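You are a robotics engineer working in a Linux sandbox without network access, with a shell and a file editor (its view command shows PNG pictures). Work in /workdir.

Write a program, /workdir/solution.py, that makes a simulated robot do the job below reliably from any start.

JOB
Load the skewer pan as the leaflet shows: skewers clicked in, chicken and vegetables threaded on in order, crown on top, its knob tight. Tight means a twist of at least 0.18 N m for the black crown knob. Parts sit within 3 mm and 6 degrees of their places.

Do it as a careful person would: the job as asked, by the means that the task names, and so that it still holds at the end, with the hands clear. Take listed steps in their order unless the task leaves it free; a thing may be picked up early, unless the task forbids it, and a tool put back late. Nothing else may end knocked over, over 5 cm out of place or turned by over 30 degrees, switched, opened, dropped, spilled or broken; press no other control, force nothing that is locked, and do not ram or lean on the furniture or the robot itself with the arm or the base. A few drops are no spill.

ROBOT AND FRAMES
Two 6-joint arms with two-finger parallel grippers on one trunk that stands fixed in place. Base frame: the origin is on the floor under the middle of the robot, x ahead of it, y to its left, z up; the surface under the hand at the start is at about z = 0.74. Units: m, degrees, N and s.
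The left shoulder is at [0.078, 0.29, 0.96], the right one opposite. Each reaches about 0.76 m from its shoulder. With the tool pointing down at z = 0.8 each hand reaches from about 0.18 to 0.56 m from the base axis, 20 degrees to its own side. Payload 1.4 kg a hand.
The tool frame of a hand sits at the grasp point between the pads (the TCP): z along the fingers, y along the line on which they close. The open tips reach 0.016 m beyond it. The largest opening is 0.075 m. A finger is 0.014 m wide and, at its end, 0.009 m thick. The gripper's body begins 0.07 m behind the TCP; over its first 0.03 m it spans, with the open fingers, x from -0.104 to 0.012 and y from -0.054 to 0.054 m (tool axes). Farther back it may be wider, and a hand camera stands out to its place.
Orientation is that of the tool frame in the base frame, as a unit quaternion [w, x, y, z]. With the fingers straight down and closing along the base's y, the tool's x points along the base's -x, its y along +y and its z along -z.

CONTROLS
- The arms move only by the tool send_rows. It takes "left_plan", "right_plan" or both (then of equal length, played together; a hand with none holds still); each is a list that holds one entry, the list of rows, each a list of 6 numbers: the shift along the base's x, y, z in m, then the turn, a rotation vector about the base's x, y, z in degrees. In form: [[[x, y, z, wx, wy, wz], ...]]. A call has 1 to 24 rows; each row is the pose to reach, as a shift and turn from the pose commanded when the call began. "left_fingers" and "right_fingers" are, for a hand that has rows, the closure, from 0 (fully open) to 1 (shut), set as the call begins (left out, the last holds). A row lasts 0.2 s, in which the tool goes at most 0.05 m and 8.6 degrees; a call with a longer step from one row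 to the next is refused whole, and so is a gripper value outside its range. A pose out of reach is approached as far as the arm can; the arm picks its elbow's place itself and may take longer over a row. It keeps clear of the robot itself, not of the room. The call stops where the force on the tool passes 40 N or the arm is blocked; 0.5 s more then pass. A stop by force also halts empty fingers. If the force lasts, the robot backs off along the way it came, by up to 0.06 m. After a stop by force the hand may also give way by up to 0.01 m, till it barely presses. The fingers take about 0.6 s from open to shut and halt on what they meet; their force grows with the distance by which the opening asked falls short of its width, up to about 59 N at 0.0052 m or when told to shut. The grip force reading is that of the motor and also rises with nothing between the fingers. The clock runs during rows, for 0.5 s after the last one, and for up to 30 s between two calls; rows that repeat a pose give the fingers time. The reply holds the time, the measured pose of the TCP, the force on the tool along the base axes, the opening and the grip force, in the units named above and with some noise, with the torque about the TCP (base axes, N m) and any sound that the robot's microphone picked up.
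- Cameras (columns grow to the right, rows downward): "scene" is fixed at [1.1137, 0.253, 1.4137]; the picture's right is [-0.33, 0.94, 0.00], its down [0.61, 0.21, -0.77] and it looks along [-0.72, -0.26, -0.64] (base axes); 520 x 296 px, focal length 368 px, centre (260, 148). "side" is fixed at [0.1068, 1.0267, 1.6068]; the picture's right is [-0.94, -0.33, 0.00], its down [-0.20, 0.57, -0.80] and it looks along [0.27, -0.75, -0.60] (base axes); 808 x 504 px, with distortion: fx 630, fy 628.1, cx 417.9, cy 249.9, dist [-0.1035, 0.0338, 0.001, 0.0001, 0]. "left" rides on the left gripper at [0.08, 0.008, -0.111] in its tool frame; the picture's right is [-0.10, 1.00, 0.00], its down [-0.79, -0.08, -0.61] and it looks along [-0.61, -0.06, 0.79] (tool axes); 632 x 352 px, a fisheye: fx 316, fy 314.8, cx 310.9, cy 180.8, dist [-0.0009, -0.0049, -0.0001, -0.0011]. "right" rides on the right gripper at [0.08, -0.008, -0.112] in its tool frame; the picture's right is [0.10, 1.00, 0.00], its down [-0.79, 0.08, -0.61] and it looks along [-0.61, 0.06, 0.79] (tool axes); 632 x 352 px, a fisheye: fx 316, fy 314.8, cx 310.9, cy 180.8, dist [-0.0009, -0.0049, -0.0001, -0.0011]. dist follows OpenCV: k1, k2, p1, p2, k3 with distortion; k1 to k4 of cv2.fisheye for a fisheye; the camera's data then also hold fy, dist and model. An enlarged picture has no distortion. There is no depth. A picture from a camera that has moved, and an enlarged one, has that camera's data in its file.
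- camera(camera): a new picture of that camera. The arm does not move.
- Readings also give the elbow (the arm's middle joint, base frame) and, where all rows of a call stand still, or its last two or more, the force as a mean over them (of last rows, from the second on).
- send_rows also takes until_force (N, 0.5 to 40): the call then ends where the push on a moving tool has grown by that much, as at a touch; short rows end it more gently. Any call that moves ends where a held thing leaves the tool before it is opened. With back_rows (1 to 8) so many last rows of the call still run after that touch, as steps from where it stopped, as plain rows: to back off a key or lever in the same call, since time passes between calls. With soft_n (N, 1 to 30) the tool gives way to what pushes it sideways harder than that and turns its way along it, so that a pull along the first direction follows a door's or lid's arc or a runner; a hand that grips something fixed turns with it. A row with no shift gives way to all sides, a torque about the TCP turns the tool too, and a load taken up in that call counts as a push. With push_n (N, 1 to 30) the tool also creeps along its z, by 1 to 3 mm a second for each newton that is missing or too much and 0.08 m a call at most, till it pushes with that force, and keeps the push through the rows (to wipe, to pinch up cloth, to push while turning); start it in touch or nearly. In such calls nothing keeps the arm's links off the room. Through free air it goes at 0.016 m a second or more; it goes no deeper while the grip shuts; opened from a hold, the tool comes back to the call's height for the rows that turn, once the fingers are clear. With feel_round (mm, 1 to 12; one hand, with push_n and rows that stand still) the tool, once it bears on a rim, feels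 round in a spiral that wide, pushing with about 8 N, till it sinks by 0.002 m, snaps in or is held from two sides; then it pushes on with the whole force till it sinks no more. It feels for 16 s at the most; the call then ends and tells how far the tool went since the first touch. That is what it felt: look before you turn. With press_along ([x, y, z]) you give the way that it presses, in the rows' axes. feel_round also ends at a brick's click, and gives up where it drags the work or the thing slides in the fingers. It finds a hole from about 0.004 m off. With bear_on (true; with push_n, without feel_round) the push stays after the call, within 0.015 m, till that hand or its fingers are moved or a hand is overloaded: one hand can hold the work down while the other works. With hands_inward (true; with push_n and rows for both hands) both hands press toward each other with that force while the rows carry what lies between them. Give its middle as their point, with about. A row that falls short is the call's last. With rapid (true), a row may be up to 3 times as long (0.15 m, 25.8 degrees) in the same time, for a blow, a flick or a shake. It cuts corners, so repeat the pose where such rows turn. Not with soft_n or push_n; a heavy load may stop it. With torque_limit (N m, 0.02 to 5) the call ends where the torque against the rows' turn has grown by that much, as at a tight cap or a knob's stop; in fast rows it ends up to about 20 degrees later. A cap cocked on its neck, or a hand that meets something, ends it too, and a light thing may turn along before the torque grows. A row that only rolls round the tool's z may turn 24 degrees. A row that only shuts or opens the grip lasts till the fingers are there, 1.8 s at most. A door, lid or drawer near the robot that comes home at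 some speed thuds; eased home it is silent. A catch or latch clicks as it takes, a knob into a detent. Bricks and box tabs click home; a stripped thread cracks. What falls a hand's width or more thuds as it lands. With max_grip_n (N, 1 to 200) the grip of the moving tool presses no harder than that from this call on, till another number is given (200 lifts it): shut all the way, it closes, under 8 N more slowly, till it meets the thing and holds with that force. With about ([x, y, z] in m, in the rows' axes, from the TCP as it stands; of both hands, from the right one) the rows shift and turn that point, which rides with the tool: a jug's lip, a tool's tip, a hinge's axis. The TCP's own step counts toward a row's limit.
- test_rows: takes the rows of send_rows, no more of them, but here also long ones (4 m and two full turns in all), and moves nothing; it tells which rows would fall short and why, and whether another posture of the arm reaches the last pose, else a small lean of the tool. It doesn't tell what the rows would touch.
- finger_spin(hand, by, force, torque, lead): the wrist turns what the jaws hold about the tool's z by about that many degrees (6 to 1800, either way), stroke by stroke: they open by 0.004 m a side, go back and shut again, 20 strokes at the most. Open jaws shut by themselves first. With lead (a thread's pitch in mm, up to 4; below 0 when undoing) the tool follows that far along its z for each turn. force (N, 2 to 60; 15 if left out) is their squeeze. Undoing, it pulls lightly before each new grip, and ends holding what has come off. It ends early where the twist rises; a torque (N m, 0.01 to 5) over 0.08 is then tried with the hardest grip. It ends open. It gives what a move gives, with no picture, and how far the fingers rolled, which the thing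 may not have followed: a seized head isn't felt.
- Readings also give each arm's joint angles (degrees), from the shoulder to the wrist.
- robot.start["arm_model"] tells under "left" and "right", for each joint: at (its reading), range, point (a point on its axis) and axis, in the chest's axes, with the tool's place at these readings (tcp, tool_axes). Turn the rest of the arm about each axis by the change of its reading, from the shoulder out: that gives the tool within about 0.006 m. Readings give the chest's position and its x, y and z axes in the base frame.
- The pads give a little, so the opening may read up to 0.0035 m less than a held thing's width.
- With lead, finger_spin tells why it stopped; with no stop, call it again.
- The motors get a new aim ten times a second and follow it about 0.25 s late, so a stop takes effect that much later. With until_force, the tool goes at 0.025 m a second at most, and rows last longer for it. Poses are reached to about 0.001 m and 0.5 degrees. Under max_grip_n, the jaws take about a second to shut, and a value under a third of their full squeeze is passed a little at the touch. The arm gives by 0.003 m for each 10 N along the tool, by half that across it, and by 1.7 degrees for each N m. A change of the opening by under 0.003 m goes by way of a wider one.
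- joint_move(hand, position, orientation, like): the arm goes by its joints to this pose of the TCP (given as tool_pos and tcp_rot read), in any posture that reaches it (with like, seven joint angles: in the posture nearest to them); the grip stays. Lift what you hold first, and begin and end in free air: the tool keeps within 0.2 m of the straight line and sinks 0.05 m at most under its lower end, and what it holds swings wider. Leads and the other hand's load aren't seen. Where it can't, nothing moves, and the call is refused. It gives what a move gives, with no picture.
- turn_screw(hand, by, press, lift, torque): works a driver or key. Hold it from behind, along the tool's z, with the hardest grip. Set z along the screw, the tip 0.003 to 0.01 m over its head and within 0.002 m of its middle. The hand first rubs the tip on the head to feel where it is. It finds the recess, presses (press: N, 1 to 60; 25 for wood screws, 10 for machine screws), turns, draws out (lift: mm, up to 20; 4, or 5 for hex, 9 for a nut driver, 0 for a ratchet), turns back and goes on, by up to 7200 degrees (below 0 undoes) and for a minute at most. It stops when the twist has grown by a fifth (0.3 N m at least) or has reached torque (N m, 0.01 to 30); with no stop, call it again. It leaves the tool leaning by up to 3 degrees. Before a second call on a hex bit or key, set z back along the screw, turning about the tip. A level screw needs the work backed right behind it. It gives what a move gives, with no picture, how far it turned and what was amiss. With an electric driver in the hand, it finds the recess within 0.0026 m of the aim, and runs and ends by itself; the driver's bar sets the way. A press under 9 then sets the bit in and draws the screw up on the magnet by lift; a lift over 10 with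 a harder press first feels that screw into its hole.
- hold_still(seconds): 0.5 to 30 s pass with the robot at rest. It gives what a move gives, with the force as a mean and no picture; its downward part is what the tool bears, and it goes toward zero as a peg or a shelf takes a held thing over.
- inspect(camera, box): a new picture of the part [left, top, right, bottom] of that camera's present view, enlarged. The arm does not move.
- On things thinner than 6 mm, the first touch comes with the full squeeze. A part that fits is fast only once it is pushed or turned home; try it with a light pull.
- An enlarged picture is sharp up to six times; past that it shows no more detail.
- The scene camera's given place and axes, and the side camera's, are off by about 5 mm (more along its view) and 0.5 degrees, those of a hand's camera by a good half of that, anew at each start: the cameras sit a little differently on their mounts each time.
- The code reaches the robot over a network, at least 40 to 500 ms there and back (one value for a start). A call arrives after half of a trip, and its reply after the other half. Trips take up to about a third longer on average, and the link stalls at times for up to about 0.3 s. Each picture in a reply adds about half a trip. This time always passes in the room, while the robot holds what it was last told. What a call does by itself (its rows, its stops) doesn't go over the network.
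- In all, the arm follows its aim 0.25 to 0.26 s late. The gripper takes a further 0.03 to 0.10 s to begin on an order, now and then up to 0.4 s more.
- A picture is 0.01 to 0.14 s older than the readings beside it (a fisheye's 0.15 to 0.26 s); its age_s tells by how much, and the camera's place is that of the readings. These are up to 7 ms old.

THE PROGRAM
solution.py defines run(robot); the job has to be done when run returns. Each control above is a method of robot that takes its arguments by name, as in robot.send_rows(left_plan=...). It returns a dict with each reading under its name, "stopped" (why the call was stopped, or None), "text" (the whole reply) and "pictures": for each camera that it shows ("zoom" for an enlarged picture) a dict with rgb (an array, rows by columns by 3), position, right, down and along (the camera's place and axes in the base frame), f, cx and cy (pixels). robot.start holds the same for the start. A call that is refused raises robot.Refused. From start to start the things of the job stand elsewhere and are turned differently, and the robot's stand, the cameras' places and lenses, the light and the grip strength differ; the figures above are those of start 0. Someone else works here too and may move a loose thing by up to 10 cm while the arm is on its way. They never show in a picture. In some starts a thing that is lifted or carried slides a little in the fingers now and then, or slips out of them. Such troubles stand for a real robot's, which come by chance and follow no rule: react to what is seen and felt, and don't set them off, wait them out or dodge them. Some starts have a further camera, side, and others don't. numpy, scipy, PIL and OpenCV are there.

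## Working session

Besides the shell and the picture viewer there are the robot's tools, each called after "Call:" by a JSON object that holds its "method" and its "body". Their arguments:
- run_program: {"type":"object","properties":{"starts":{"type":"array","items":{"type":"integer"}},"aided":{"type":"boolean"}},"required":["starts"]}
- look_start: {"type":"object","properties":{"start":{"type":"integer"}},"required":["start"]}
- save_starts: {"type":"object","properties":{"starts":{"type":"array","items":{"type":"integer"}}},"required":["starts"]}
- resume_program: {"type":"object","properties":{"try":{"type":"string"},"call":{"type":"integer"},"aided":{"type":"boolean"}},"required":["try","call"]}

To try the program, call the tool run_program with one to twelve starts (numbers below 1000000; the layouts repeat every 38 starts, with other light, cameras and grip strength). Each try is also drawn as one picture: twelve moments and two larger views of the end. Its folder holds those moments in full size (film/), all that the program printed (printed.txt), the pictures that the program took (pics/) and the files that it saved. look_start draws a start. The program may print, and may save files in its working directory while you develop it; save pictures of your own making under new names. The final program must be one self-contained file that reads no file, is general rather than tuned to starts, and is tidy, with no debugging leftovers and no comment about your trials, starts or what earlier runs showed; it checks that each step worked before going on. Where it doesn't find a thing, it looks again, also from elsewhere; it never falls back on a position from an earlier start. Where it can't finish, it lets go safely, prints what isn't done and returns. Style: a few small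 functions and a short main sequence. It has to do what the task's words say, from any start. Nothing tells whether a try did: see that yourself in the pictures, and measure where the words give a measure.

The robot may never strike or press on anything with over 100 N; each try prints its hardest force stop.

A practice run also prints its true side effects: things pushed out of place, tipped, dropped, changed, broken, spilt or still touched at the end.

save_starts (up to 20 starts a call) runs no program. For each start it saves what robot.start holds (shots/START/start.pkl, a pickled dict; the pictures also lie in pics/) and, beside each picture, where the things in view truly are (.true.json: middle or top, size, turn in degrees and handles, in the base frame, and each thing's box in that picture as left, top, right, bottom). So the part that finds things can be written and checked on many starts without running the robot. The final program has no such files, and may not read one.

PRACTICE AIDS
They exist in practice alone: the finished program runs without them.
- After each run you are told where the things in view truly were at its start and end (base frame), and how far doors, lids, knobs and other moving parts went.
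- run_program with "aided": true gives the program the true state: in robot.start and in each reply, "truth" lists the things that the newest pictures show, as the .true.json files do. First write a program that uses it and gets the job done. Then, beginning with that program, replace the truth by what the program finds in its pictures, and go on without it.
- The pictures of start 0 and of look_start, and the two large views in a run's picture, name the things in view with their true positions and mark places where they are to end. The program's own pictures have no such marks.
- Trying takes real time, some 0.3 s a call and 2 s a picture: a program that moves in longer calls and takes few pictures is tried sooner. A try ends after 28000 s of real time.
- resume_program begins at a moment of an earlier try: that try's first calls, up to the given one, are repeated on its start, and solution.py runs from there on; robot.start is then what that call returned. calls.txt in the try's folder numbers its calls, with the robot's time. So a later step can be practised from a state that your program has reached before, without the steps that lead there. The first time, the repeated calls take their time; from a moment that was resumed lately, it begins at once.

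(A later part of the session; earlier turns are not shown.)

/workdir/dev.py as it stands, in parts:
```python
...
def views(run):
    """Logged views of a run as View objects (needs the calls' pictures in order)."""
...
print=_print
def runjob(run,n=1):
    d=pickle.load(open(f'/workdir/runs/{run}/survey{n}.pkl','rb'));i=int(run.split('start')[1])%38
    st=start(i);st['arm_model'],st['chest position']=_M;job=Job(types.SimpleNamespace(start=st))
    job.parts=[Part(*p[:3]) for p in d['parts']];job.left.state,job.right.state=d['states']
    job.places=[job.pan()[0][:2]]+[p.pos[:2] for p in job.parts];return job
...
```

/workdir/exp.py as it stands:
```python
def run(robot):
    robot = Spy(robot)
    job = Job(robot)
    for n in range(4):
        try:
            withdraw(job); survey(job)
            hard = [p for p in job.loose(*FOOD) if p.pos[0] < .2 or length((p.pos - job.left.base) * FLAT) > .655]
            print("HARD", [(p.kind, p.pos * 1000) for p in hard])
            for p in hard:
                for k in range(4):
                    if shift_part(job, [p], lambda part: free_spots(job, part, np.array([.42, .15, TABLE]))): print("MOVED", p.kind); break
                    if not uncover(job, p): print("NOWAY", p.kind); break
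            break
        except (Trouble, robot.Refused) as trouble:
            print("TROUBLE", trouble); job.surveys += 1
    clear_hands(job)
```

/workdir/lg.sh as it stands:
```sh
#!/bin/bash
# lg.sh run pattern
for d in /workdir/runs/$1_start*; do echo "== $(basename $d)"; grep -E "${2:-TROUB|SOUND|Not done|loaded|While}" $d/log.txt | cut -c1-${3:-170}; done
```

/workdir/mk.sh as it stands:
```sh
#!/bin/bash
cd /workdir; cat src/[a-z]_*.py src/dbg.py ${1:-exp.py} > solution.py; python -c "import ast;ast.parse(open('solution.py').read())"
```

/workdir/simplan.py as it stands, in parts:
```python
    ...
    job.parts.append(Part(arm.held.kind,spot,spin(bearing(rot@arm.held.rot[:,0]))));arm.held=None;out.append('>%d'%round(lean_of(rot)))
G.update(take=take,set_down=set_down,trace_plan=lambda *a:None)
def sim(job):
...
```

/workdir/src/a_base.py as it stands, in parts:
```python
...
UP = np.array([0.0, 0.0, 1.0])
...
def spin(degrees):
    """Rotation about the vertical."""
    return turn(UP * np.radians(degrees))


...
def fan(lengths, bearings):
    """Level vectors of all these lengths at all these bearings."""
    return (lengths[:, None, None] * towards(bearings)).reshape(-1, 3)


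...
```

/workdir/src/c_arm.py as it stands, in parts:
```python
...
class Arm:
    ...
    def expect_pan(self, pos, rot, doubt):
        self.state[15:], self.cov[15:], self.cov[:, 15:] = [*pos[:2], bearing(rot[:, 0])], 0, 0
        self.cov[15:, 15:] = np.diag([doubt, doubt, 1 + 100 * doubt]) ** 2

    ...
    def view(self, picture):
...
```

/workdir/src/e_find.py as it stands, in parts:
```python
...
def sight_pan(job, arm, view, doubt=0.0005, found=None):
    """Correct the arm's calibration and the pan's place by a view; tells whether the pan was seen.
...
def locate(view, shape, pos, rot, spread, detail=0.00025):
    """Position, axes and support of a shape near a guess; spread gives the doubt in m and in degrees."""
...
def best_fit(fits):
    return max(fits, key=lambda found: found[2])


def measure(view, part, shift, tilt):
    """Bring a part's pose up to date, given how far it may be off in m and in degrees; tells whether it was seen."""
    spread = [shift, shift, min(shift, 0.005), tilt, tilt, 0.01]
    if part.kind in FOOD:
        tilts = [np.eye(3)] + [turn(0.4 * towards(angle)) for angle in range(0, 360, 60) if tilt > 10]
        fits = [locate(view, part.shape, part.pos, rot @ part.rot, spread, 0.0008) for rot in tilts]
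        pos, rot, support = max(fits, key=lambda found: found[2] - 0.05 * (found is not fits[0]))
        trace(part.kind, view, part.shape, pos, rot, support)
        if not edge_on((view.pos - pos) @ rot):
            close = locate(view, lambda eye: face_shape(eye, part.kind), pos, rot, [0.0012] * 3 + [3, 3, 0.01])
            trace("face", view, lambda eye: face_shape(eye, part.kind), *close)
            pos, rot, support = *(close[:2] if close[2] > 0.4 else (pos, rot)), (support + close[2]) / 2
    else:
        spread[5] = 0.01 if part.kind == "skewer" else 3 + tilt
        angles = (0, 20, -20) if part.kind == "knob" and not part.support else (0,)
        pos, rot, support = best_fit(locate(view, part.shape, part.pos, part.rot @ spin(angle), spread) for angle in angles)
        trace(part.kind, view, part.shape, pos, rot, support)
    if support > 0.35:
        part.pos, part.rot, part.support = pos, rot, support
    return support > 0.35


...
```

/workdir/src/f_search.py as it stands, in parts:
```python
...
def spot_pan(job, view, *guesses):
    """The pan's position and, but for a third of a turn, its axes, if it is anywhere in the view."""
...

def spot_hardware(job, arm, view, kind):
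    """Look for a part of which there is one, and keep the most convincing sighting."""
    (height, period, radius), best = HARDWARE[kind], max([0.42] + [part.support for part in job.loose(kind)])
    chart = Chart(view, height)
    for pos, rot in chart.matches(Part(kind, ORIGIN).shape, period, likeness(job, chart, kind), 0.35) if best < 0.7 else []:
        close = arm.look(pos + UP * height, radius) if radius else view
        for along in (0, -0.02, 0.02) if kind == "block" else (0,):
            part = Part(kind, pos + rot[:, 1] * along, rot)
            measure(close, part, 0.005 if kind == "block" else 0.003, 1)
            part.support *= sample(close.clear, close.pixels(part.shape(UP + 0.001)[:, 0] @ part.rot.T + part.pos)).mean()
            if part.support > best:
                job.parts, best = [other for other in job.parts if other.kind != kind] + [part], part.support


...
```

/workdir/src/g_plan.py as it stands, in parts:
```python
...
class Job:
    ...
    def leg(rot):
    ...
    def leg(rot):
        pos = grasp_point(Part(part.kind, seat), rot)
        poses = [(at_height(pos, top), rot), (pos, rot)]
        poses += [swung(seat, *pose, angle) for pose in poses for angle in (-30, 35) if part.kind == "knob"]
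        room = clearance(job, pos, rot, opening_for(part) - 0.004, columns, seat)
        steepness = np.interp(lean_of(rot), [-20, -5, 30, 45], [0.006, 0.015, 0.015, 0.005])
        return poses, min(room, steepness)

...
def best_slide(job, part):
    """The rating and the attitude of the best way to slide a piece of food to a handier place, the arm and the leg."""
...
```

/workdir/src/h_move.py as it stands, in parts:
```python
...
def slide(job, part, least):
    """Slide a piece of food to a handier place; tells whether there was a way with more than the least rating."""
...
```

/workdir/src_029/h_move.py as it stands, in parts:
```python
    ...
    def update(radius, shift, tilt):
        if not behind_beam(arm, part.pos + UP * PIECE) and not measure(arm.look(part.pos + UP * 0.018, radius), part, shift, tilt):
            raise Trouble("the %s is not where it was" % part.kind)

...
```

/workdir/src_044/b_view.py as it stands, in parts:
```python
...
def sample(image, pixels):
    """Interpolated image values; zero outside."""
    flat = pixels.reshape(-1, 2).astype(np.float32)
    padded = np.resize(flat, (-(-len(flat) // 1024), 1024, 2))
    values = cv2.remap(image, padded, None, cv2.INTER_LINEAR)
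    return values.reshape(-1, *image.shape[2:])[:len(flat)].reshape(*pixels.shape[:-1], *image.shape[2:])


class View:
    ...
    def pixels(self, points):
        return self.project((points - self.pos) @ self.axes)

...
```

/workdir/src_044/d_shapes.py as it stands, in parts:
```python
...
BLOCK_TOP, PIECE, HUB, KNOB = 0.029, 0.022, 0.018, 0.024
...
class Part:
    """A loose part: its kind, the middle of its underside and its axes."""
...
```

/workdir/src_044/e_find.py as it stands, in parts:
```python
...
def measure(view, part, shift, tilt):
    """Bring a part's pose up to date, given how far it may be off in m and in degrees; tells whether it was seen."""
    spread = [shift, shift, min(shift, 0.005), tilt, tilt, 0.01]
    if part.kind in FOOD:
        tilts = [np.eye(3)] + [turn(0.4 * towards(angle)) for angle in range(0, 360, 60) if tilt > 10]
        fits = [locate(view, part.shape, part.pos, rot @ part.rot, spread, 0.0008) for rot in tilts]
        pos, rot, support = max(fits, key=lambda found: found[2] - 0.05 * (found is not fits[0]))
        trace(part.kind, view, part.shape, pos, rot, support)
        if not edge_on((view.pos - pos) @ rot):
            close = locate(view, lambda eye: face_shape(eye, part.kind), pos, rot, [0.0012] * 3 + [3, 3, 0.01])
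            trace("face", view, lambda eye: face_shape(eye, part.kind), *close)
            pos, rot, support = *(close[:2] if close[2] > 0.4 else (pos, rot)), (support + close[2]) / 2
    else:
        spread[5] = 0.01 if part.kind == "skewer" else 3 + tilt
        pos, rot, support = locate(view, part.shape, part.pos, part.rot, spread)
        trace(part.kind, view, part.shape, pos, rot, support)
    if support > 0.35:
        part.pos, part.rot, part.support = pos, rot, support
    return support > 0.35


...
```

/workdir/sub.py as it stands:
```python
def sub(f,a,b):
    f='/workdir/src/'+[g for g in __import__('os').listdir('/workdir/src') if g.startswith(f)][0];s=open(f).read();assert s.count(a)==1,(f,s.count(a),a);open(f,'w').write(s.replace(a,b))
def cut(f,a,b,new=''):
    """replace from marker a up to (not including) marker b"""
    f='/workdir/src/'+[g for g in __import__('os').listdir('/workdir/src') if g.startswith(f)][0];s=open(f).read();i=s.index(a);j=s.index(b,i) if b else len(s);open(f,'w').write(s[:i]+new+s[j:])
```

```bash
cd /workdir; cat > e1.py <<'E'
from sub import *
sub('e_','''        angles = (0, 20, -20) if part.kind == "knob" and not part.support else (0,)
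        pos, rot, support = best_fit(locate(view, part.shape, part.pos, part.rot @ spin(angle), spread) for angle in angles)
''','''        pos, rot, support = locate(view, part.shape, part.pos, part.rot, spread)
''')
sub('f_','''        for along in (0, -0.02, 0.02) if kind == "block" else (0,):
            part = Part(kind, pos + rot[:, 1] * along, rot)
''','''        for share in (0, -1, 1) if kind in ("block", "knob") else (0,):
            part = Part(kind, pos + rot[:, 1] * 0.02 * share, rot) if kind == "block" else Part(kind, pos, rot @ spin(20 * share))
''')
sub('f_','''            if part.support > best:
''','''            part.support -= kind == "knob" and max(unevenness(close, part.pos + UP * KNOB) - 0.13, 0)
            if part.support > best:
''')
sub('f_','def spot_hardware(','''def unevenness(view, point):
    """How much the colours vary on a small level disc; a plain top differs by that from a printed picture."""
    colours = sample(view.rgb, view.pixels(point + fan(np.array([0.003, 0.007, 0.011]), np.arange(0, 360, 22.5)))) + 1.0
    return np.max(colours.std(0) / colours.mean(0))


def spot_hardware(''')
E
python e1.py; cp exp.py exp_hard.py; : > exp.py; ./mk.sh; rm -rf src_046; cp -r src src_046; cat > q1.py <<'E'
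from dev import *
run='044_start140';V=views(run);job=runjob(run);job.parts=[];job.right.state[:]=0;A=job.right
for v in V[1:3]:
    A.q=v.log['q']-v.log['state'][:6];A.way*=0;A.state[:15]=v.log['state'][:15]
    f=spot_pan(job,v);print(f and f[0])
    if f: A.expect_pan(*f,.04);print(sight_pan(job,A,v,found=f),A.state)
E
python q1.py; python simplan.py 044_start135 044_start149 2>&1 | tail -3 | cut -c1-300
```

```text
[ 0.52 -0.06  0.72]
True [ 0.01 -0.91 -1.91 -3.57  0.32  1.06 -0.02 -0.01 -0.01  0.00 -0.00 -0.00  0.00 -0.00  0.00  0.54 -0.04 34.47]
[ 0.50 -0.06  0.72]
True [-0.10  1.84 -1.29 -0.66 -0.55 -1.03 -0.01 -0.00  0.01 -0.00  0.00 -0.00 -0.00 -0.00 -0.00  0.50 -0.05 23.04]
    self.note(self.robot.send_rows(**options))
              ^^^^^^^^^^^^^^^^^^^^
AttributeError: 'types.SimpleNamespace' object has no attribute 'send_rows'
```

```bash
cd /workdir; python - <<'E'
s=open('simplan.py').read()
s=s.replace("G.update(take=take,","def slide(job,part,least):\n    rating,level,arm,leg=best_slide(job,part)\n    if rating<=least: return False\n    P=leg(level)[0];part.pos=part.pos+P[2][0]-P[1][0];out.append('SLIDE');return True\nG.update(slide=slide,take=take,")
open('simplan.py','w').write(s)
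E
timeout 500 python simplan.py 044_start139 044_start149 2>&1 | tail -3 | cut -c1-400
```

```text
044_start139 330s  kno10>15 (s69 t0) pan0.52 rem95| | ske45, ske20, ske15, squ35, Lchi10>10 chi30, cou35, Lcar10>10 car40, Lcou25>25 cou30, Lchi10>10 chi30, SLIDE Lcou40>40 cou35, squ25, Lcar20>15 car25, SLIDE Lchi40>40 chi35, SLIDE Lcar45>40 car30, Lsqu35>30 squ25, cro25, kno30,
044_start149 100s  kno10>10 (s50 t0) pan0.47 rem0| | ske25, ske10, ske10, squ10>-10 squ25, chi15, cou30, car25, cou30, chi35, Lcou10>10 cou25, Lsqu20>30 squ15, Lcar30>25 car20, Lchi10>15 chi25, Lcar10>10 car15, Lsqu10>10 squ20, cro15, no knob is found within reach
```

Call:
{"method": "run_program", "body": {"starts": [167,172,173,176,177,187,152,153,154,155], "aided": true}}

```text
start 167: the program ran to its end; ended at 1137 s after 531 calls; force stops 0; side effects: none; picture: runs/046_start167/film.png
truly, at the start (base frame, m): skewer pan middle [0.679, 0.0, 0.821], turned -45.0 degrees; squash round middle [0.462, 0.039, 0.756], turned 67.0 degrees; chicken chunk middle [0.365, 0.228, 0.761], turned -121.0 degrees; courgette round middle [0.315, 0.322, 0.761], turned -157.0 degrees; carrot round middle [0.342, -0.024, 0.751], turned -27.0 degrees; courgette round middle [0.319, 0.076, 0.761], turned 77.0 degrees; chicken chunk middle [0.243, 0.093, 0.751], turned 53.0 degrees; courgette round middle [0.432, -0.05, 0.751], turned 5.0 degrees; squash round middle [0.543, 0.237, 0.751], turned -10.0 degrees; carrot round middle [0.479, 0.391, 0.751], turned 112.0 degrees; chicken chunk middle [0.14, 0.224, 0.751], turned 48.0 degrees; carrot round middle [0.203, 0.288, 0.751], turned -147.0 degrees; squash round middle [0.457, 0.192, 0.761], turned 30.0 degrees; three-armed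 crown middle [0.676, -0.257, 0.749], turned -52.0 degrees; steel skewer middle [0.521, -0.077, 0.823], turned -39.0 degrees; steel skewer middle [0.557, -0.105, 0.823], turned -39.0 degrees
truly, at the end (base frame, m): skewer pan middle [0.679, 0.0, 0.821], turned -45.0 degrees; squash round middle [0.462, 0.039, 0.756], turned 67.0 degrees; chicken chunk middle [0.365, 0.228, 0.761], turned -121.0 degrees; courgette round middle [0.315, 0.322, 0.761], turned -157.0 degrees; carrot round middle [0.342, -0.024, 0.751], turned -27.0 degrees; courgette round middle [0.319, 0.076, 0.761], turned 77.0 degrees; chicken chunk middle [0.243, 0.093, 0.751], turned 53.0 degrees; courgette round middle [0.432, -0.05, 0.751], turned 5.0 degrees; squash round middle [0.543, 0.237, 0.751], turned -10.0 degrees; carrot round middle [0.479, 0.391, 0.751], turned 112.0 degrees; chicken chunk middle [0.14, 0.224, 0.751], turned 48.0 degrees; carrot round middle [0.203, 0.288, 0.751], turned -147.0 degrees; squash round middle [0.457, 0.192, 0.761], turned 30.0 degrees; three-armed crown middle [0.676, -0.257, 0.749], turned -52.0 degrees; steel skewer middle [0.521, -0.077, 0.823], turned -39.0 degrees; steel skewer middle [0.557, -0.105, 0.823], turned -39.0 degrees

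start 172: the program ran to its end; ended at 2036 s after 1092 calls; force stops 0; side effects: none; picture: runs/046_start172/film.png
truly, at the start (base frame, m): skewer pan middle [0.413, -0.183, 0.821], turned -90.0 degrees; squash round middle [0.328, 0.062, 0.761], turned -108.0 degrees; chicken chunk middle [0.223, 0.375, 0.751], turned 93.0 degrees; courgette round middle [0.228, 0.126, 0.761], turned -118.0 degrees; carrot round middle [0.57, 0.378, 0.751], turned 81.0 degrees; courgette round middle [0.312, -0.012, 0.751], turned -3.0 degrees; chicken chunk middle [0.173, 0.255, 0.751], turned -84.0 degrees; courgette round middle [0.498, 0.05, 0.751], turned 80.0 degrees; squash round middle [0.322, 0.222, 0.761], turned 18.0 degrees; carrot round middle [0.194, -0.061, 0.751], turned -75.0 degrees; chicken chunk middle [0.248, 0.308, 0.761], turned 28.0 degrees; carrot round middle [0.377, 0.325, 0.757], turned 9.0 degrees; squash round middle [0.523, 0.286, 0.751], turned 19.0 degrees; three-armed crown middle [0.214, -0.327, 0.749], turned 173.0 degrees; steel skewer middle [0.225, -0.12, 0.823], turned -93.0 degrees; steel skewer middle [0.223, -0.164, 0.823], turned -93.0 degrees
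truly, at the end (base frame, m): skewer pan middle [0.413, -0.183, 0.821], turned -90.0 degrees; squash round middle [0.475, -0.15, 0.784], turned -151.0 degrees; chicken chunk middle [0.383, -0.203, 0.806], turned 32.0 degrees; courgette round middle [0.475, -0.149, 0.828], turned -150.0 degrees; carrot round middle [0.475, -0.15, 0.806], turned -8.0 degrees; courgette round middle [0.383, -0.096, 0.806], turned -15.0 degrees; chicken chunk middle [0.475, -0.149, 0.85], turned -160.0 degrees; courgette round middle [0.382, -0.204, 0.784], turned 52.0 degrees; squash round middle [0.382, -0.096, 0.828], turned -59.0 degrees; carrot round middle [0.382, -0.096, 0.85], turned -106.0 degrees; chicken chunk middle [0.383, -0.096, 0.784], turned -60.0 degrees; carrot round middle [0.382, -0.203, 0.828], turned -100.0 degrees; squash round middle [0.382, -0.203, 0.85], turned -29.0 degrees; three-armed crown middle [0.405, -0.162, 0.884], turned 150.0 degrees; steel skewer middle [0.475, -0.15, 0.823], turned 176.0 degrees; steel skewer middle [0.382, -0.096, 0.823], turned 179.0 degrees

start 173: the program ran to its end; ended at 2406 s after 1046 calls; force stops 0; side effects: none; picture: runs/046_start173/film.png
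truly, at the start (base frame, m): skewer pan middle [0.645, -0.19, 0.821], turned -88.0 degrees; squash round middle [0.735, 0.054, 0.751], turned 11.0 degrees; chicken chunk middle [0.377, 0.285, 0.751], turned -67.0 degrees; courgette round middle [0.727, 0.329, 0.751], turned 177.0 degrees; carrot round middle [0.372, 0.017, 0.751], turned -33.0 degrees; courgette round middle [0.558, 0.227, 0.761], turned 19.0 degrees; chicken chunk middle [0.373, 0.18, 0.751], turned 166.0 degrees; courgette round middle [0.441, -0.043, 0.751], turned -114.0 degrees; squash round middle [0.563, 0.301, 0.761], turned 26.0 degrees; carrot round middle [0.56, 0.064, 0.761], turned 45.0 degrees; chicken chunk middle [0.433, 0.354, 0.751], turned -31.0 degrees; carrot round middle [0.549, 0.125, 0.761], turned 171.0 degrees; squash round middle [0.704, 0.133, 0.751], turned 50.0 degrees; three-armed crown middle [0.445, -0.355, 0.749], turned 159.0 degrees; steel skewer middle [0.466, -0.108, 0.823], turned -86.0 degrees; steel skewer middle [0.469, -0.153, 0.823], turned -86.0 degrees
truly, at the end (base frame, m): skewer pan middle [0.63, -0.273, 0.821], turned -45.0 degrees; squash round middle [0.623, -0.308, 0.85], turned -73.0 degrees; chicken chunk middle [0.623, -0.309, 0.806], turned -146.0 degrees; courgette round middle [0.65, -0.205, 0.828], turned 132.0 degrees; carrot round middle [0.622, -0.308, 0.828], turned -63.0 degrees; courgette round middle [0.546, -0.233, 0.806], turned -28.0 degrees; chicken chunk middle [0.547, -0.233, 0.784], turned 167.0 degrees; courgette round middle [0.622, -0.309, 0.784], turned -175.0 degrees; squash round middle [0.65, -0.205, 0.784], turned 32.0 degrees; carrot round middle [0.65, -0.205, 0.806], turned 15.0 degrees; chicken chunk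 middle [0.65, -0.204, 0.85], turned -150.0 degrees; carrot round middle [0.546, -0.233, 0.85], turned 111.0 degrees; squash round middle [0.546, -0.233, 0.828], turned 11.0 degrees; three-armed crown middle [0.61, -0.264, 0.884], turned -165.0 degrees; steel skewer middle [0.546, -0.233, 0.823], turned -48.0 degrees; steel skewer middle [0.623, -0.309, 0.823], turned -152.0 degrees

start 176: the program ran to its end; ended at 1604 s after 878 calls; force stops 0; side effects: none; picture: runs/046_start176/film.png
truly, at the start (base frame, m): skewer pan middle [0.462, -0.258, 0.821], turned -79.0 degrees; squash round middle [0.423, 0.157, 0.761], turned 145.0 degrees; chicken chunk middle [0.154, 0.129, 0.751], turned -54.0 degrees; courgette round middle [0.609, 0.185, 0.751], turned 38.0 degrees; carrot round middle [0.319, 0.143, 0.761], turned -65.0 degrees; courgette round middle [0.528, 0.29, 0.751], turned 30.0 degrees; chicken chunk middle [0.207, 0.314, 0.751], turned 121.0 degrees; courgette round middle [0.517, 0.042, 0.751], turned 54.0 degrees; squash round middle [0.31, 0.223, 0.761], turned 40.0 degrees; carrot round middle [0.367, 0.082, 0.761], turned -48.0 degrees; chicken chunk middle [0.235, 0.168, 0.761], turned 121.0 degrees; carrot round middle [0.179, -0.075, 0.751], turned 14.0 degrees; squash round middle [0.567, -0.056, 0.751], turned 119.0 degrees; three-armed crown middle [0.238, -0.412, 0.749], turned -86.0 degrees; steel skewer middle [0.285, -0.108, 0.823], turned -82.0 degrees; steel skewer middle [0.291, -0.152, 0.823], turned -82.0 degrees
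truly, at the end (base frame, m): skewer pan middle [0.462, -0.258, 0.821], turned -79.0 degrees; squash round middle [0.435, -0.284, 0.85], turned 128.0 degrees; chicken chunk middle [0.516, -0.214, 0.85], turned -52.0 degrees; courgette round middle [0.516, -0.213, 0.828], turned -7.0 degrees; carrot round middle [0.434, -0.283, 0.828], turned 174.0 degrees; courgette round middle [0.415, -0.179, 0.806], turned -90.0 degrees; chicken chunk middle [0.415, -0.178, 0.784], turned 19.0 degrees; courgette round middle [0.435, -0.284, 0.784], turned 53.0 degrees; squash round middle [0.516, -0.214, 0.784], turned -33.0 degrees; carrot round middle [0.517, -0.214, 0.806], turned -63.0 degrees; chicken chunk middle [0.435, -0.283, 0.806], turned 134.0 degrees; carrot round middle [0.415, -0.178, 0.85], turned -89.0 degrees; squash round middle [0.415, -0.179, 0.828], turned 76.0 degrees; three-armed crown middle [0.445, -0.214, 0.884], turned 41.0 degrees; steel skewer middle [0.415, -0.178, 0.823], turned -112.0 degrees; steel skewer middle [0.435, -0.284, 0.823], turned -130.0 degrees

start 177: the program ran to its end; ended at 2639 s after 1138 calls; force stops 0; side effects: none; picture: runs/046_start177/film.png
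truly, at the start (base frame, m): skewer pan middle [0.63, -0.162, 0.821], turned -87.0 degrees; squash round middle [0.388, 0.042, 0.751], turned 77.0 degrees; chicken chunk middle [0.459, 0.362, 0.761], turned 139.0 degrees; courgette round middle [0.591, 0.316, 0.761], turned -132.0 degrees; carrot round middle [0.553, 0.199, 0.761], turned 123.0 degrees; courgette round middle [0.578, 0.016, 0.751], turned -90.0 degrees; chicken chunk middle [0.71, 0.378, 0.751], turned 94.0 degrees; courgette round middle [0.76, 0.3, 0.751], turned 172.0 degrees; squash round middle [0.466, 0.085, 0.761], turned -103.0 degrees; carrot round middle [0.698, 0.06, 0.751], turned -26.0 degrees; chicken chunk middle [0.504, 0.291, 0.761], turned -7.0 degrees; carrot round middle [0.371, 0.292, 0.751], turned -127.0 degrees; squash round middle [0.621, 0.174, 0.761], turned 16.0 degrees; three-armed crown middle [0.448, -0.291, 0.749], turned 85.0 degrees; steel skewer middle [0.42, -0.055, 0.823], turned -97.0 degrees; steel skewer middle [0.415, -0.1, 0.823], turned -97.0 degrees
truly, at the end (base frame, m): skewer pan middle [0.557, -0.178, 0.821], turned -95.0 degrees; squash round middle [0.532, -0.089, 0.828], turned 17.0 degrees; chicken chunk middle [0.533, -0.089, 0.784], turned 38.0 degrees; courgette round middle [0.532, -0.089, 0.806], turned 141.0 degrees; carrot round middle [0.524, -0.196, 0.828], turned 79.0 degrees; courgette round middle [0.524, -0.196, 0.784], turned -119.0 degrees; chicken chunk middle [0.621, -0.151, 0.85], turned 80.0 degrees; courgette round middle [0.621, -0.15, 0.828], turned 109.0 degrees; squash round middle [0.62, -0.15, 0.784], turned -117.0 degrees; carrot round middle [0.533, -0.089, 0.85], turned -98.0 degrees; chicken chunk middle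 [0.524, -0.197, 0.806], turned -109.0 degrees; carrot round middle [0.621, -0.151, 0.806], turned 174.0 degrees; squash round middle [0.524, -0.195, 0.85], turned -52.0 degrees; three-armed crown middle [0.552, -0.131, 0.884], turned 25.0 degrees; steel skewer middle [0.524, -0.196, 0.823], turned -138.0 degrees; steel skewer middle [0.533, -0.089, 0.823], turned -156.0 degrees

start 187: the program ran to its end; ended at 1945 s after 955 calls; force stops 0; side effects: none; picture: runs/046_start187/film.png
truly, at the start (base frame, m): skewer pan middle [0.523, -0.123, 0.821], turned -87.0 degrees; squash round middle [0.274, 0.054, 0.757], turned -143.0 degrees; chicken chunk middle [0.26, 0.272, 0.761], turned 51.0 degrees; courgette round middle [0.351, 0.415, 0.751], turned -27.0 degrees; carrot round middle [0.377, 0.13, 0.761], turned -8.0 degrees; courgette round middle [0.362, 0.213, 0.761], turned -133.0 degrees; chicken chunk middle [0.315, 0.139, 0.761], turned 71.0 degrees; courgette round middle [0.453, 0.138, 0.761], turned -121.0 degrees; squash round middle [0.394, 0.054, 0.757], turned -1.0 degrees; carrot round middle [0.545, 0.297, 0.751], turned -169.0 degrees; chicken chunk middle [0.442, 0.227, 0.761], turned -57.0 degrees; carrot round middle [0.614, 0.069, 0.751], turned 10.0 degrees; squash round middle [0.562, 0.218, 0.751], turned 47.0 degrees; three-armed crown middle [0.291, -0.259, 0.749], turned -95.0 degrees; steel skewer middle [0.317, -0.053, 0.823], turned -103.0 degrees; steel skewer middle [0.307, -0.097, 0.823], turned -103.0 degrees
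truly, at the end (base frame, m): skewer pan middle [0.473, -0.119, 0.821], turned -94.0 degrees; squash round middle [0.537, -0.09, 0.784], turned 144.0 degrees; chicken chunk middle [0.44, -0.137, 0.806], turned 7.0 degrees; courgette round middle [0.536, -0.089, 0.828], turned 137.0 degrees; carrot round middle [0.537, -0.089, 0.806], turned -54.0 degrees; courgette round middle [0.447, -0.03, 0.806], turned -104.0 degrees; chicken chunk middle [0.447, -0.03, 0.784], turned 13.0 degrees; courgette round middle [0.44, -0.137, 0.784], turned -135.0 degrees; squash round middle [0.447, -0.03, 0.828], turned -122.0 degrees; carrot round middle [0.441, -0.137, 0.828], turned 175.0 degrees; chicken chunk middle [0.536, -0.089, 0.85], turned -168.0 degrees; carrot round middle [0.448, -0.03, 0.85], turned 26.0 degrees; squash round middle [0.44, -0.137, 0.85], turned 79.0 degrees; three-armed crown middle [0.49, -0.086, 0.884], turned -94.0 degrees; steel skewer middle [0.447, -0.03, 0.823], turned -118.0 degrees; steel skewer middle [0.44, -0.137, 0.823], turned -178.0 degrees

start 152: the program ran to its end; ended at 1783 s after 938 calls; force stops 0; side effects: none; picture: runs/046_start152/film.png
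truly, at the start (base frame, m): skewer pan middle [0.551, -0.164, 0.821], turned -97.0 degrees; squash round middle [0.5, 0.166, 0.761], turned -84.0 degrees; chicken chunk middle [0.444, 0.419, 0.751], turned -33.0 degrees; courgette round middle [0.292, 0.334, 0.757], turned 111.0 degrees; carrot round middle [0.559, 0.088, 0.751], turned -105.0 degrees; courgette round middle [0.441, 0.076, 0.761], turned 95.0 degrees; chicken chunk middle [0.634, 0.079, 0.751], turned 67.0 degrees; courgette round middle [0.299, 0.163, 0.758], turned 1.0 degrees; squash round middle [0.385, 0.182, 0.761], turned -118.0 degrees; carrot round middle [0.511, 0.236, 0.761], turned -61.0 degrees; chicken chunk middle [0.479, 0.359, 0.761], turned -89.0 degrees; carrot round middle [0.28, 0.022, 0.751], turned 40.0 degrees; squash round middle [0.355, 0.007, 0.751], turned -80.0 degrees; three-armed crown middle [0.347, -0.294, 0.749], turned -76.0 degrees; steel skewer middle [0.325, -0.064, 0.823], turned -72.0 degrees; steel skewer middle [0.339, -0.107, 0.823], turned -72.0 degrees
truly, at the end (base frame, m): skewer pan middle [0.5, -0.188, 0.821], turned -94.0 degrees; squash round middle [0.467, -0.206, 0.85], turned -126.0 degrees; chicken chunk middle [0.468, -0.205, 0.806], turned -137.0 degrees; courgette round middle [0.564, -0.159, 0.828], turned 68.0 degrees; carrot round middle [0.467, -0.206, 0.828], turned 179.0 degrees; courgette round middle [0.467, -0.206, 0.784], turned 80.0 degrees; chicken chunk middle [0.565, -0.159, 0.85], turned -39.0 degrees; courgette round middle [0.475, -0.098, 0.806], turned 6.0 degrees; squash round middle [0.565, -0.159, 0.784], turned -163.0 degrees; carrot round middle [0.474, -0.098, 0.85], turned -150.0 degrees; chicken chunk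 middle [0.475, -0.098, 0.784], turned -73.0 degrees; carrot round middle [0.564, -0.159, 0.806], turned -64.0 degrees; squash round middle [0.474, -0.098, 0.828], turned -51.0 degrees; three-armed crown middle [0.517, -0.155, 0.884], turned -94.0 degrees; steel skewer middle [0.475, -0.098, 0.823], turned -131.0 degrees; steel skewer middle [0.467, -0.205, 0.823], turned -131.0 degrees

start 153: the program ran to its end; ended at 1823 s after 941 calls; force stops 0; side effects: none; picture: runs/046_start153/film.png
truly, at the start (base frame, m): skewer pan middle [0.513, -0.083, 0.821], turned -90.0 degrees; squash round middle [0.298, 0.103, 0.756], turned -36.0 degrees; chicken chunk middle [0.256, 0.283, 0.751], turned -109.0 degrees; courgette round middle [0.297, 0.361, 0.758], turned 87.0 degrees; carrot round middle [0.515, 0.31, 0.761], turned 136.0 degrees; courgette round middle [0.608, 0.214, 0.751], turned -122.0 degrees; chicken chunk middle [0.608, 0.322, 0.751], turned -69.0 degrees; courgette round middle [0.545, 0.138, 0.759], turned -133.0 degrees; squash round middle [0.473, 0.121, 0.761], turned -3.0 degrees; carrot round middle [0.458, 0.379, 0.761], turned 141.0 degrees; chicken chunk middle [0.301, 0.47, 0.751], turned 12.0 degrees; carrot round middle [0.394, 0.085, 0.751], turned 80.0 degrees; squash round middle [0.434, 0.464, 0.751], turned 57.0 degrees; three-armed crown middle [0.325, -0.221, 0.749], turned 170.0 degrees; steel skewer middle [0.316, 0.021, 0.823], turned -90.0 degrees; steel skewer middle [0.317, -0.024, 0.823], turned -90.0 degrees
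truly, at the end (base frame, m): skewer pan middle [0.471, -0.101, 0.821], turned -91.0 degrees; squash round middle [0.441, -0.014, 0.828], turned 56.0 degrees; chicken chunk middle [0.44, -0.122, 0.806], turned 130.0 degrees; courgette round middle [0.533, -0.07, 0.828], turned 29.0 degrees; carrot round middle [0.44, -0.12, 0.828], turned 76.0 degrees; courgette round middle [0.441, -0.013, 0.806], turned -151.0 degrees; chicken chunk middle [0.533, -0.069, 0.85], turned -131.0 degrees; courgette round middle [0.439, -0.121, 0.784], turned -169.0 degrees; squash round middle [0.533, -0.069, 0.784], turned -20.0 degrees; carrot round middle [0.44, -0.014, 0.85], turned 141.0 degrees; chicken chunk middle [0.441, -0.014, 0.784], turned -18.0 degrees; carrot round middle [0.532, -0.069, 0.806], turned 36.0 degrees; squash round middle [0.439, -0.121, 0.85], turned -61.0 degrees; three-armed crown middle [0.462, -0.081, 0.884], turned 149.0 degrees; steel skewer middle [0.533, -0.069, 0.823], turned -150.0 degrees; steel skewer middle [0.441, -0.014, 0.823], turned -121.0 degrees

start 154: the program ran to its end; ended at 1878 s after 975 calls; force stops 0; side effects: none; picture: runs/046_start154/film.png
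truly, at the start (base frame, m): skewer pan middle [0.429, -0.15, 0.821], turned -84.0 degrees; squash round middle [0.485, 0.053, 0.751], turned 70.0 degrees; chicken chunk middle [0.222, 0.208, 0.761], turned 168.0 degrees; courgette round middle [0.175, 0.269, 0.751], turned 175.0 degrees; carrot round middle [0.312, 0.118, 0.761], turned 144.0 degrees; courgette round middle [0.394, 0.346, 0.761], turned 59.0 degrees; chicken chunk middle [0.384, 0.419, 0.751], turned -163.0 degrees; courgette round middle [0.313, 0.283, 0.761], turned -6.0 degrees; squash round middle [0.528, 0.239, 0.751], turned 20.0 degrees; carrot round middle [0.472, 0.17, 0.751], turned -179.0 degrees; chicken chunk middle [0.231, 0.412, 0.751], turned 20.0 degrees; carrot round middle [0.231, 0.126, 0.761], turned 166.0 degrees; squash round middle [0.401, 0.099, 0.761], turned 95.0 degrees; three-armed crown middle [0.215, -0.227, 0.749], turned 65.0 degrees; steel skewer middle [0.257, 0.005, 0.823], turned -87.0 degrees; steel skewer middle [0.259, -0.04, 0.823], turned -87.0 degrees
truly, at the end (base frame, m): skewer pan middle [0.429, -0.15, 0.821], turned -84.0 degrees; squash round middle [0.39, -0.067, 0.828], turned 40.0 degrees; chicken chunk middle [0.401, -0.173, 0.806], turned 121.0 degrees; courgette round middle [0.487, -0.111, 0.828], turned 114.0 degrees; carrot round middle [0.487, -0.111, 0.806], turned 114.0 degrees; courgette round middle [0.389, -0.066, 0.806], turned 100.0 degrees; chicken chunk middle [0.389, -0.066, 0.784], turned 150.0 degrees; courgette round middle [0.4, -0.173, 0.784], turned -66.0 degrees; squash round middle [0.399, -0.173, 0.85], turned -24.0 degrees; carrot round middle [0.389, -0.066, 0.85], turned 179.0 degrees; chicken chunk middle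 [0.487, -0.111, 0.85], turned -82.0 degrees; carrot round middle [0.4, -0.173, 0.828], turned 136.0 degrees; squash round middle [0.487, -0.11, 0.784], turned 82.0 degrees; three-armed crown middle [0.416, -0.104, 0.884], turned 35.0 degrees; steel skewer middle [0.39, -0.066, 0.823], turned -148.0 degrees; steel skewer middle [0.4, -0.173, 0.823], turned -147.0 degrees

start 155: the program ran to its end; ended at 1981 s after 1054 calls; force stops 0; side effects: none; picture: runs/046_start155/film.png
truly, at the start (base frame, m): skewer pan middle [0.49, -0.093, 0.821], turned -96.0 degrees; squash round middle [0.582, 0.1, 0.751], turned -38.0 degrees; chicken chunk middle [0.233, 0.225, 0.751], turned -20.0 degrees; courgette round middle [0.441, 0.318, 0.761], turned -16.0 degrees; carrot round middle [0.604, 0.287, 0.751], turned 152.0 degrees; courgette round middle [0.643, 0.419, 0.751], turned 96.0 degrees; chicken chunk middle [0.338, 0.466, 0.751], turned -44.0 degrees; courgette round middle [0.232, 0.352, 0.751], turned -159.0 degrees; squash round middle [0.448, 0.153, 0.761], turned 92.0 degrees; carrot round middle [0.475, 0.081, 0.751], turned -176.0 degrees; chicken chunk middle [0.268, 0.429, 0.756], turned 162.0 degrees; carrot round middle [0.334, 0.272, 0.761], turned 124.0 degrees; squash round middle [0.248, 0.145, 0.758], turned -74.0 degrees; three-armed crown middle [0.293, -0.217, 0.749], turned -80.0 degrees; steel skewer middle [0.307, -0.014, 0.823], turned -117.0 degrees; steel skewer middle [0.286, -0.054, 0.823], turned -117.0 degrees
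truly, at the end (base frame, m): skewer pan middle [0.49, -0.093, 0.821], turned -96.0 degrees; squash round middle [0.468, -0.004, 0.828], turned -39.0 degrees; chicken chunk middle [0.554, -0.067, 0.85], turned -37.0 degrees; courgette round middle [0.457, -0.11, 0.784], turned -77.0 degrees; carrot round middle [0.456, -0.11, 0.828], turned 108.0 degrees; courgette round middle [0.468, -0.004, 0.806], turned 53.0 degrees; chicken chunk middle [0.468, -0.003, 0.784], turned -119.0 degrees; courgette round middle [0.554, -0.067, 0.828], turned 170.0 degrees; squash round middle [0.555, -0.066, 0.784], turned 47.0 degrees; carrot round middle [0.468, -0.003, 0.85], turned -118.0 degrees; chicken chunk middle [0.457, -0.11, 0.806], turned 50.0 degrees; carrot round middle [0.555, -0.067, 0.806], turned 76.0 degrees; squash round middle [0.456, -0.11, 0.85], turned -131.0 degrees; three-armed crown middle [0.508, -0.062, 0.884], turned -96.0 degrees; steel skewer middle [0.468, -0.003, 0.823], turned -161.0 degrees; steel skewer middle [0.457, -0.11, 0.823], turned 169.0 degrees
```

```bash
cd /workdir; ./lg.sh 046 "TROUB|Not done|loaded|While|plan slide" 140; for d in runs/046_start*; do grep -E "stroke|knob height" $d/log.txt | tail -2 | cut -c1-75 | tr '\n' ' '; echo; done; grep -E "PARTS|^plan" runs/046_start167/log.txt | cut -c1-300 | head -3
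```

```text
== 046_start152
The pan is loaded.
== 046_start153
The pan is loaded.
== 046_start154
TROUBLE Looking again, as the right arm is held back by the robot's body
The pan is loaded.
== 046_start155
TROUBLE Looking again, as the carrot is not where it was
The pan is loaded.
== 046_start167
TROUBLE Looking again, as no skewer is found within reach
TROUBLE Looking again, as no skewer is found within reach
TROUBLE Looking again, as no skewer is found within reach
TROUBLE Looking again, as no skewer is found within reach
TROUBLE Looking again, as no skewer is found within reach
Not done: skewer 2, skewer 1, skewer 3, squash on skewer 2, courgette on skewer 1, chicken on skewer 3, carrot on skewer 2, chicken on skewe
== 046_start172
TROUBLE Looking again, as the fingers do not get round the chicken
plan slide right [52.0 30.0  0.0] [(-10, 0)]
TROUBLE Looking again, as the carrot is not where it was
TROUBLE Looking again, as the crown is not where it was
The pan is loaded.
== 046_start173
TROUBLE Looking again, as the skewer is not where it was
plan slide left [-70.7  70.7   0.0] [(50, -30)]
The pan is loaded.
== 046_start176
The pan is loaded.
== 046_start177
plan slide left [-90.0   0.0   0.0] [(60, 15)]
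plan slide left [-43.3 -25.0   0.0] [(45, 0)]
plan slide left [-96.6 -25.9   0.0] [(50, -30)]
TROUBLE Looking again, as the left arm does not reach [0.7 0.1 0.8]
plan slide left [-40.0   0.0   0.0] [(45, -30)]
TROUBLE Looking again, as the crown has not come along
TROUBLE Looking again, as the right arm was stopped: stopped in row 2 (right hand): the held thing left the tool; the commanded pose is now 
The pan is loaded.
== 046_start187
The pan is loaded.
  stroke [ 1.6 -5.3 -0.9 19.8 31.8] [ 33.8 178.7  86.0 115.0  93.4  87.9] t   knob height 0.4 pan -94.2 t 1775.7 p [ 504.6 -156.5  920.4] F [-9.4, -3.9 
  stroke [-0.7  1.6 -2.2  3.4 -1.9 10.9 32.5] [ 24.9 193.1 104.3 134.3 101.   knob height 0.1 pan -91.2 t 1809.6 p [470.4 -68.1 920.2] F [-14.2, -9.7,  
  stroke [-2.9 -6.1  1.8 -2.5 -1.8  3.0 22.5 54.6] [ 43.6 204.3 110.7 122.7   knob height 0.0 pan -84.8 t 1866.7 p [ 425.2 -114.8  921.3] F [9.8, 4.6,  
  stroke [ 3.7  5.4  8.9 26.1] [ 29.6 191.9  96.4 119.5  93.0  69.6] t 1965   knob height 0.6 pan -96.9 t 1972.0 p [496.0 -61.2 918.8] F [-15.7, -4.7,  

  stroke [ 3.1 -1.2 -0.2 -5.0  1.0 11.0 37.8] [ 44.6 175.7  99.2 134.1 101.   knob height 0.0 pan -89.6 t 2026.0 p [ 414.8 -143.5  919.5] F [8.9, 4.5,  
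  stroke [17.0  7.5 17.1 16.5 44.4] [ 27.0 148.9  93.5 128.3  76.1  62.2] t   knob height 0.3 pan -45.3 t 2394.0 p [ 607.0 -251.3  918.5] F [-17.1, 4.1 
  stroke [-2.6  1.2  2.1 -1.8 -2.7  9.4 35.0] [ 28.4 217.2 113.4 108.7  95.   knob height 0.0 pan 280.2 t 1593.1 p [ 453.5 -225.2  920.3] F [8.8, 2.6,  
  stroke [12.8  2.3  7.2  9.7 40.1] [ 23.7 168.5 112.0 104.5  88.1  76.9] t   knob height 0.4 pan -94.8 t 2630.0 p [ 559.3 -146.7  917.9] F [-16.5, -0. 
  stroke [-8.5 -6.4 -0.1 25.1 51.4] [ 13.4 175.9 104.7 124.4  75.0  83.2] t   knob height 0.2 pan -94.5 t 1936.2 p [476.7 -84.6 919.5] F [-14.5, -5.6,  
PARTS 18 ['crow 0.81 t0 13', 'bloc 0.86 t0 [ 559.0 -105.0]', 'squa 0.86 t17 1', 'cour 0.86 t4 4', 'squa 0.87 t0 4', 'skew 0.93 t0 47', 'skew 0.79 t0 2', 'skew 0.97 t1 3', 'carr 0.85 t1 6', 'carr 0.88 t9 5', 'cour 0.83 t0 4', 'squa 0.91 t2 4', 'carr 0.72 t6 2', 'chic 0.73 t8 2', 'cour 0.81 t2 2', 'ch
PARTS 18 ['boar 0.76 t0 [359.0 171.0]', 'crow 0.82 t0 14', 'bloc 0.93 t0 [ 558.0 -105.0]', 'cour 0.83 t0 2', 'cour 0.91 t4 4', 'squa 0.87 t16 2', 'carr 0.90 t1 3', 'skew 0.94 t0 46', 'skew 0.94 t0 2', 'skew 0.96 t1 2', 'cour 0.85 t0 4', 'squa 0.91 t2 4', 'squa 0.90 t3 0', 'chic 0.87 t4 1', 'carr 0.9
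PARTS 18 ['boar 0.76 t0 [359.0 171.0]', 'crow 0.80 t1 14', 'knob 0.75 t0 [ 773.0 -147.0]', 'skew 0.87 t0 5', 'skew 0.86 t1 5', 'cour 0.82 t6 1', 'carr 0.91 t2 4', 'squa 0.86 t17 1', 'squa 0.83 t1 4', 'bloc 0.77 t0 [ 556.0 -101.0]', 'skew 0.99 t0 41', 'cour 0.80 t2 8', 'chic 0.75 t6 4', 'carr 0.96 t2
```

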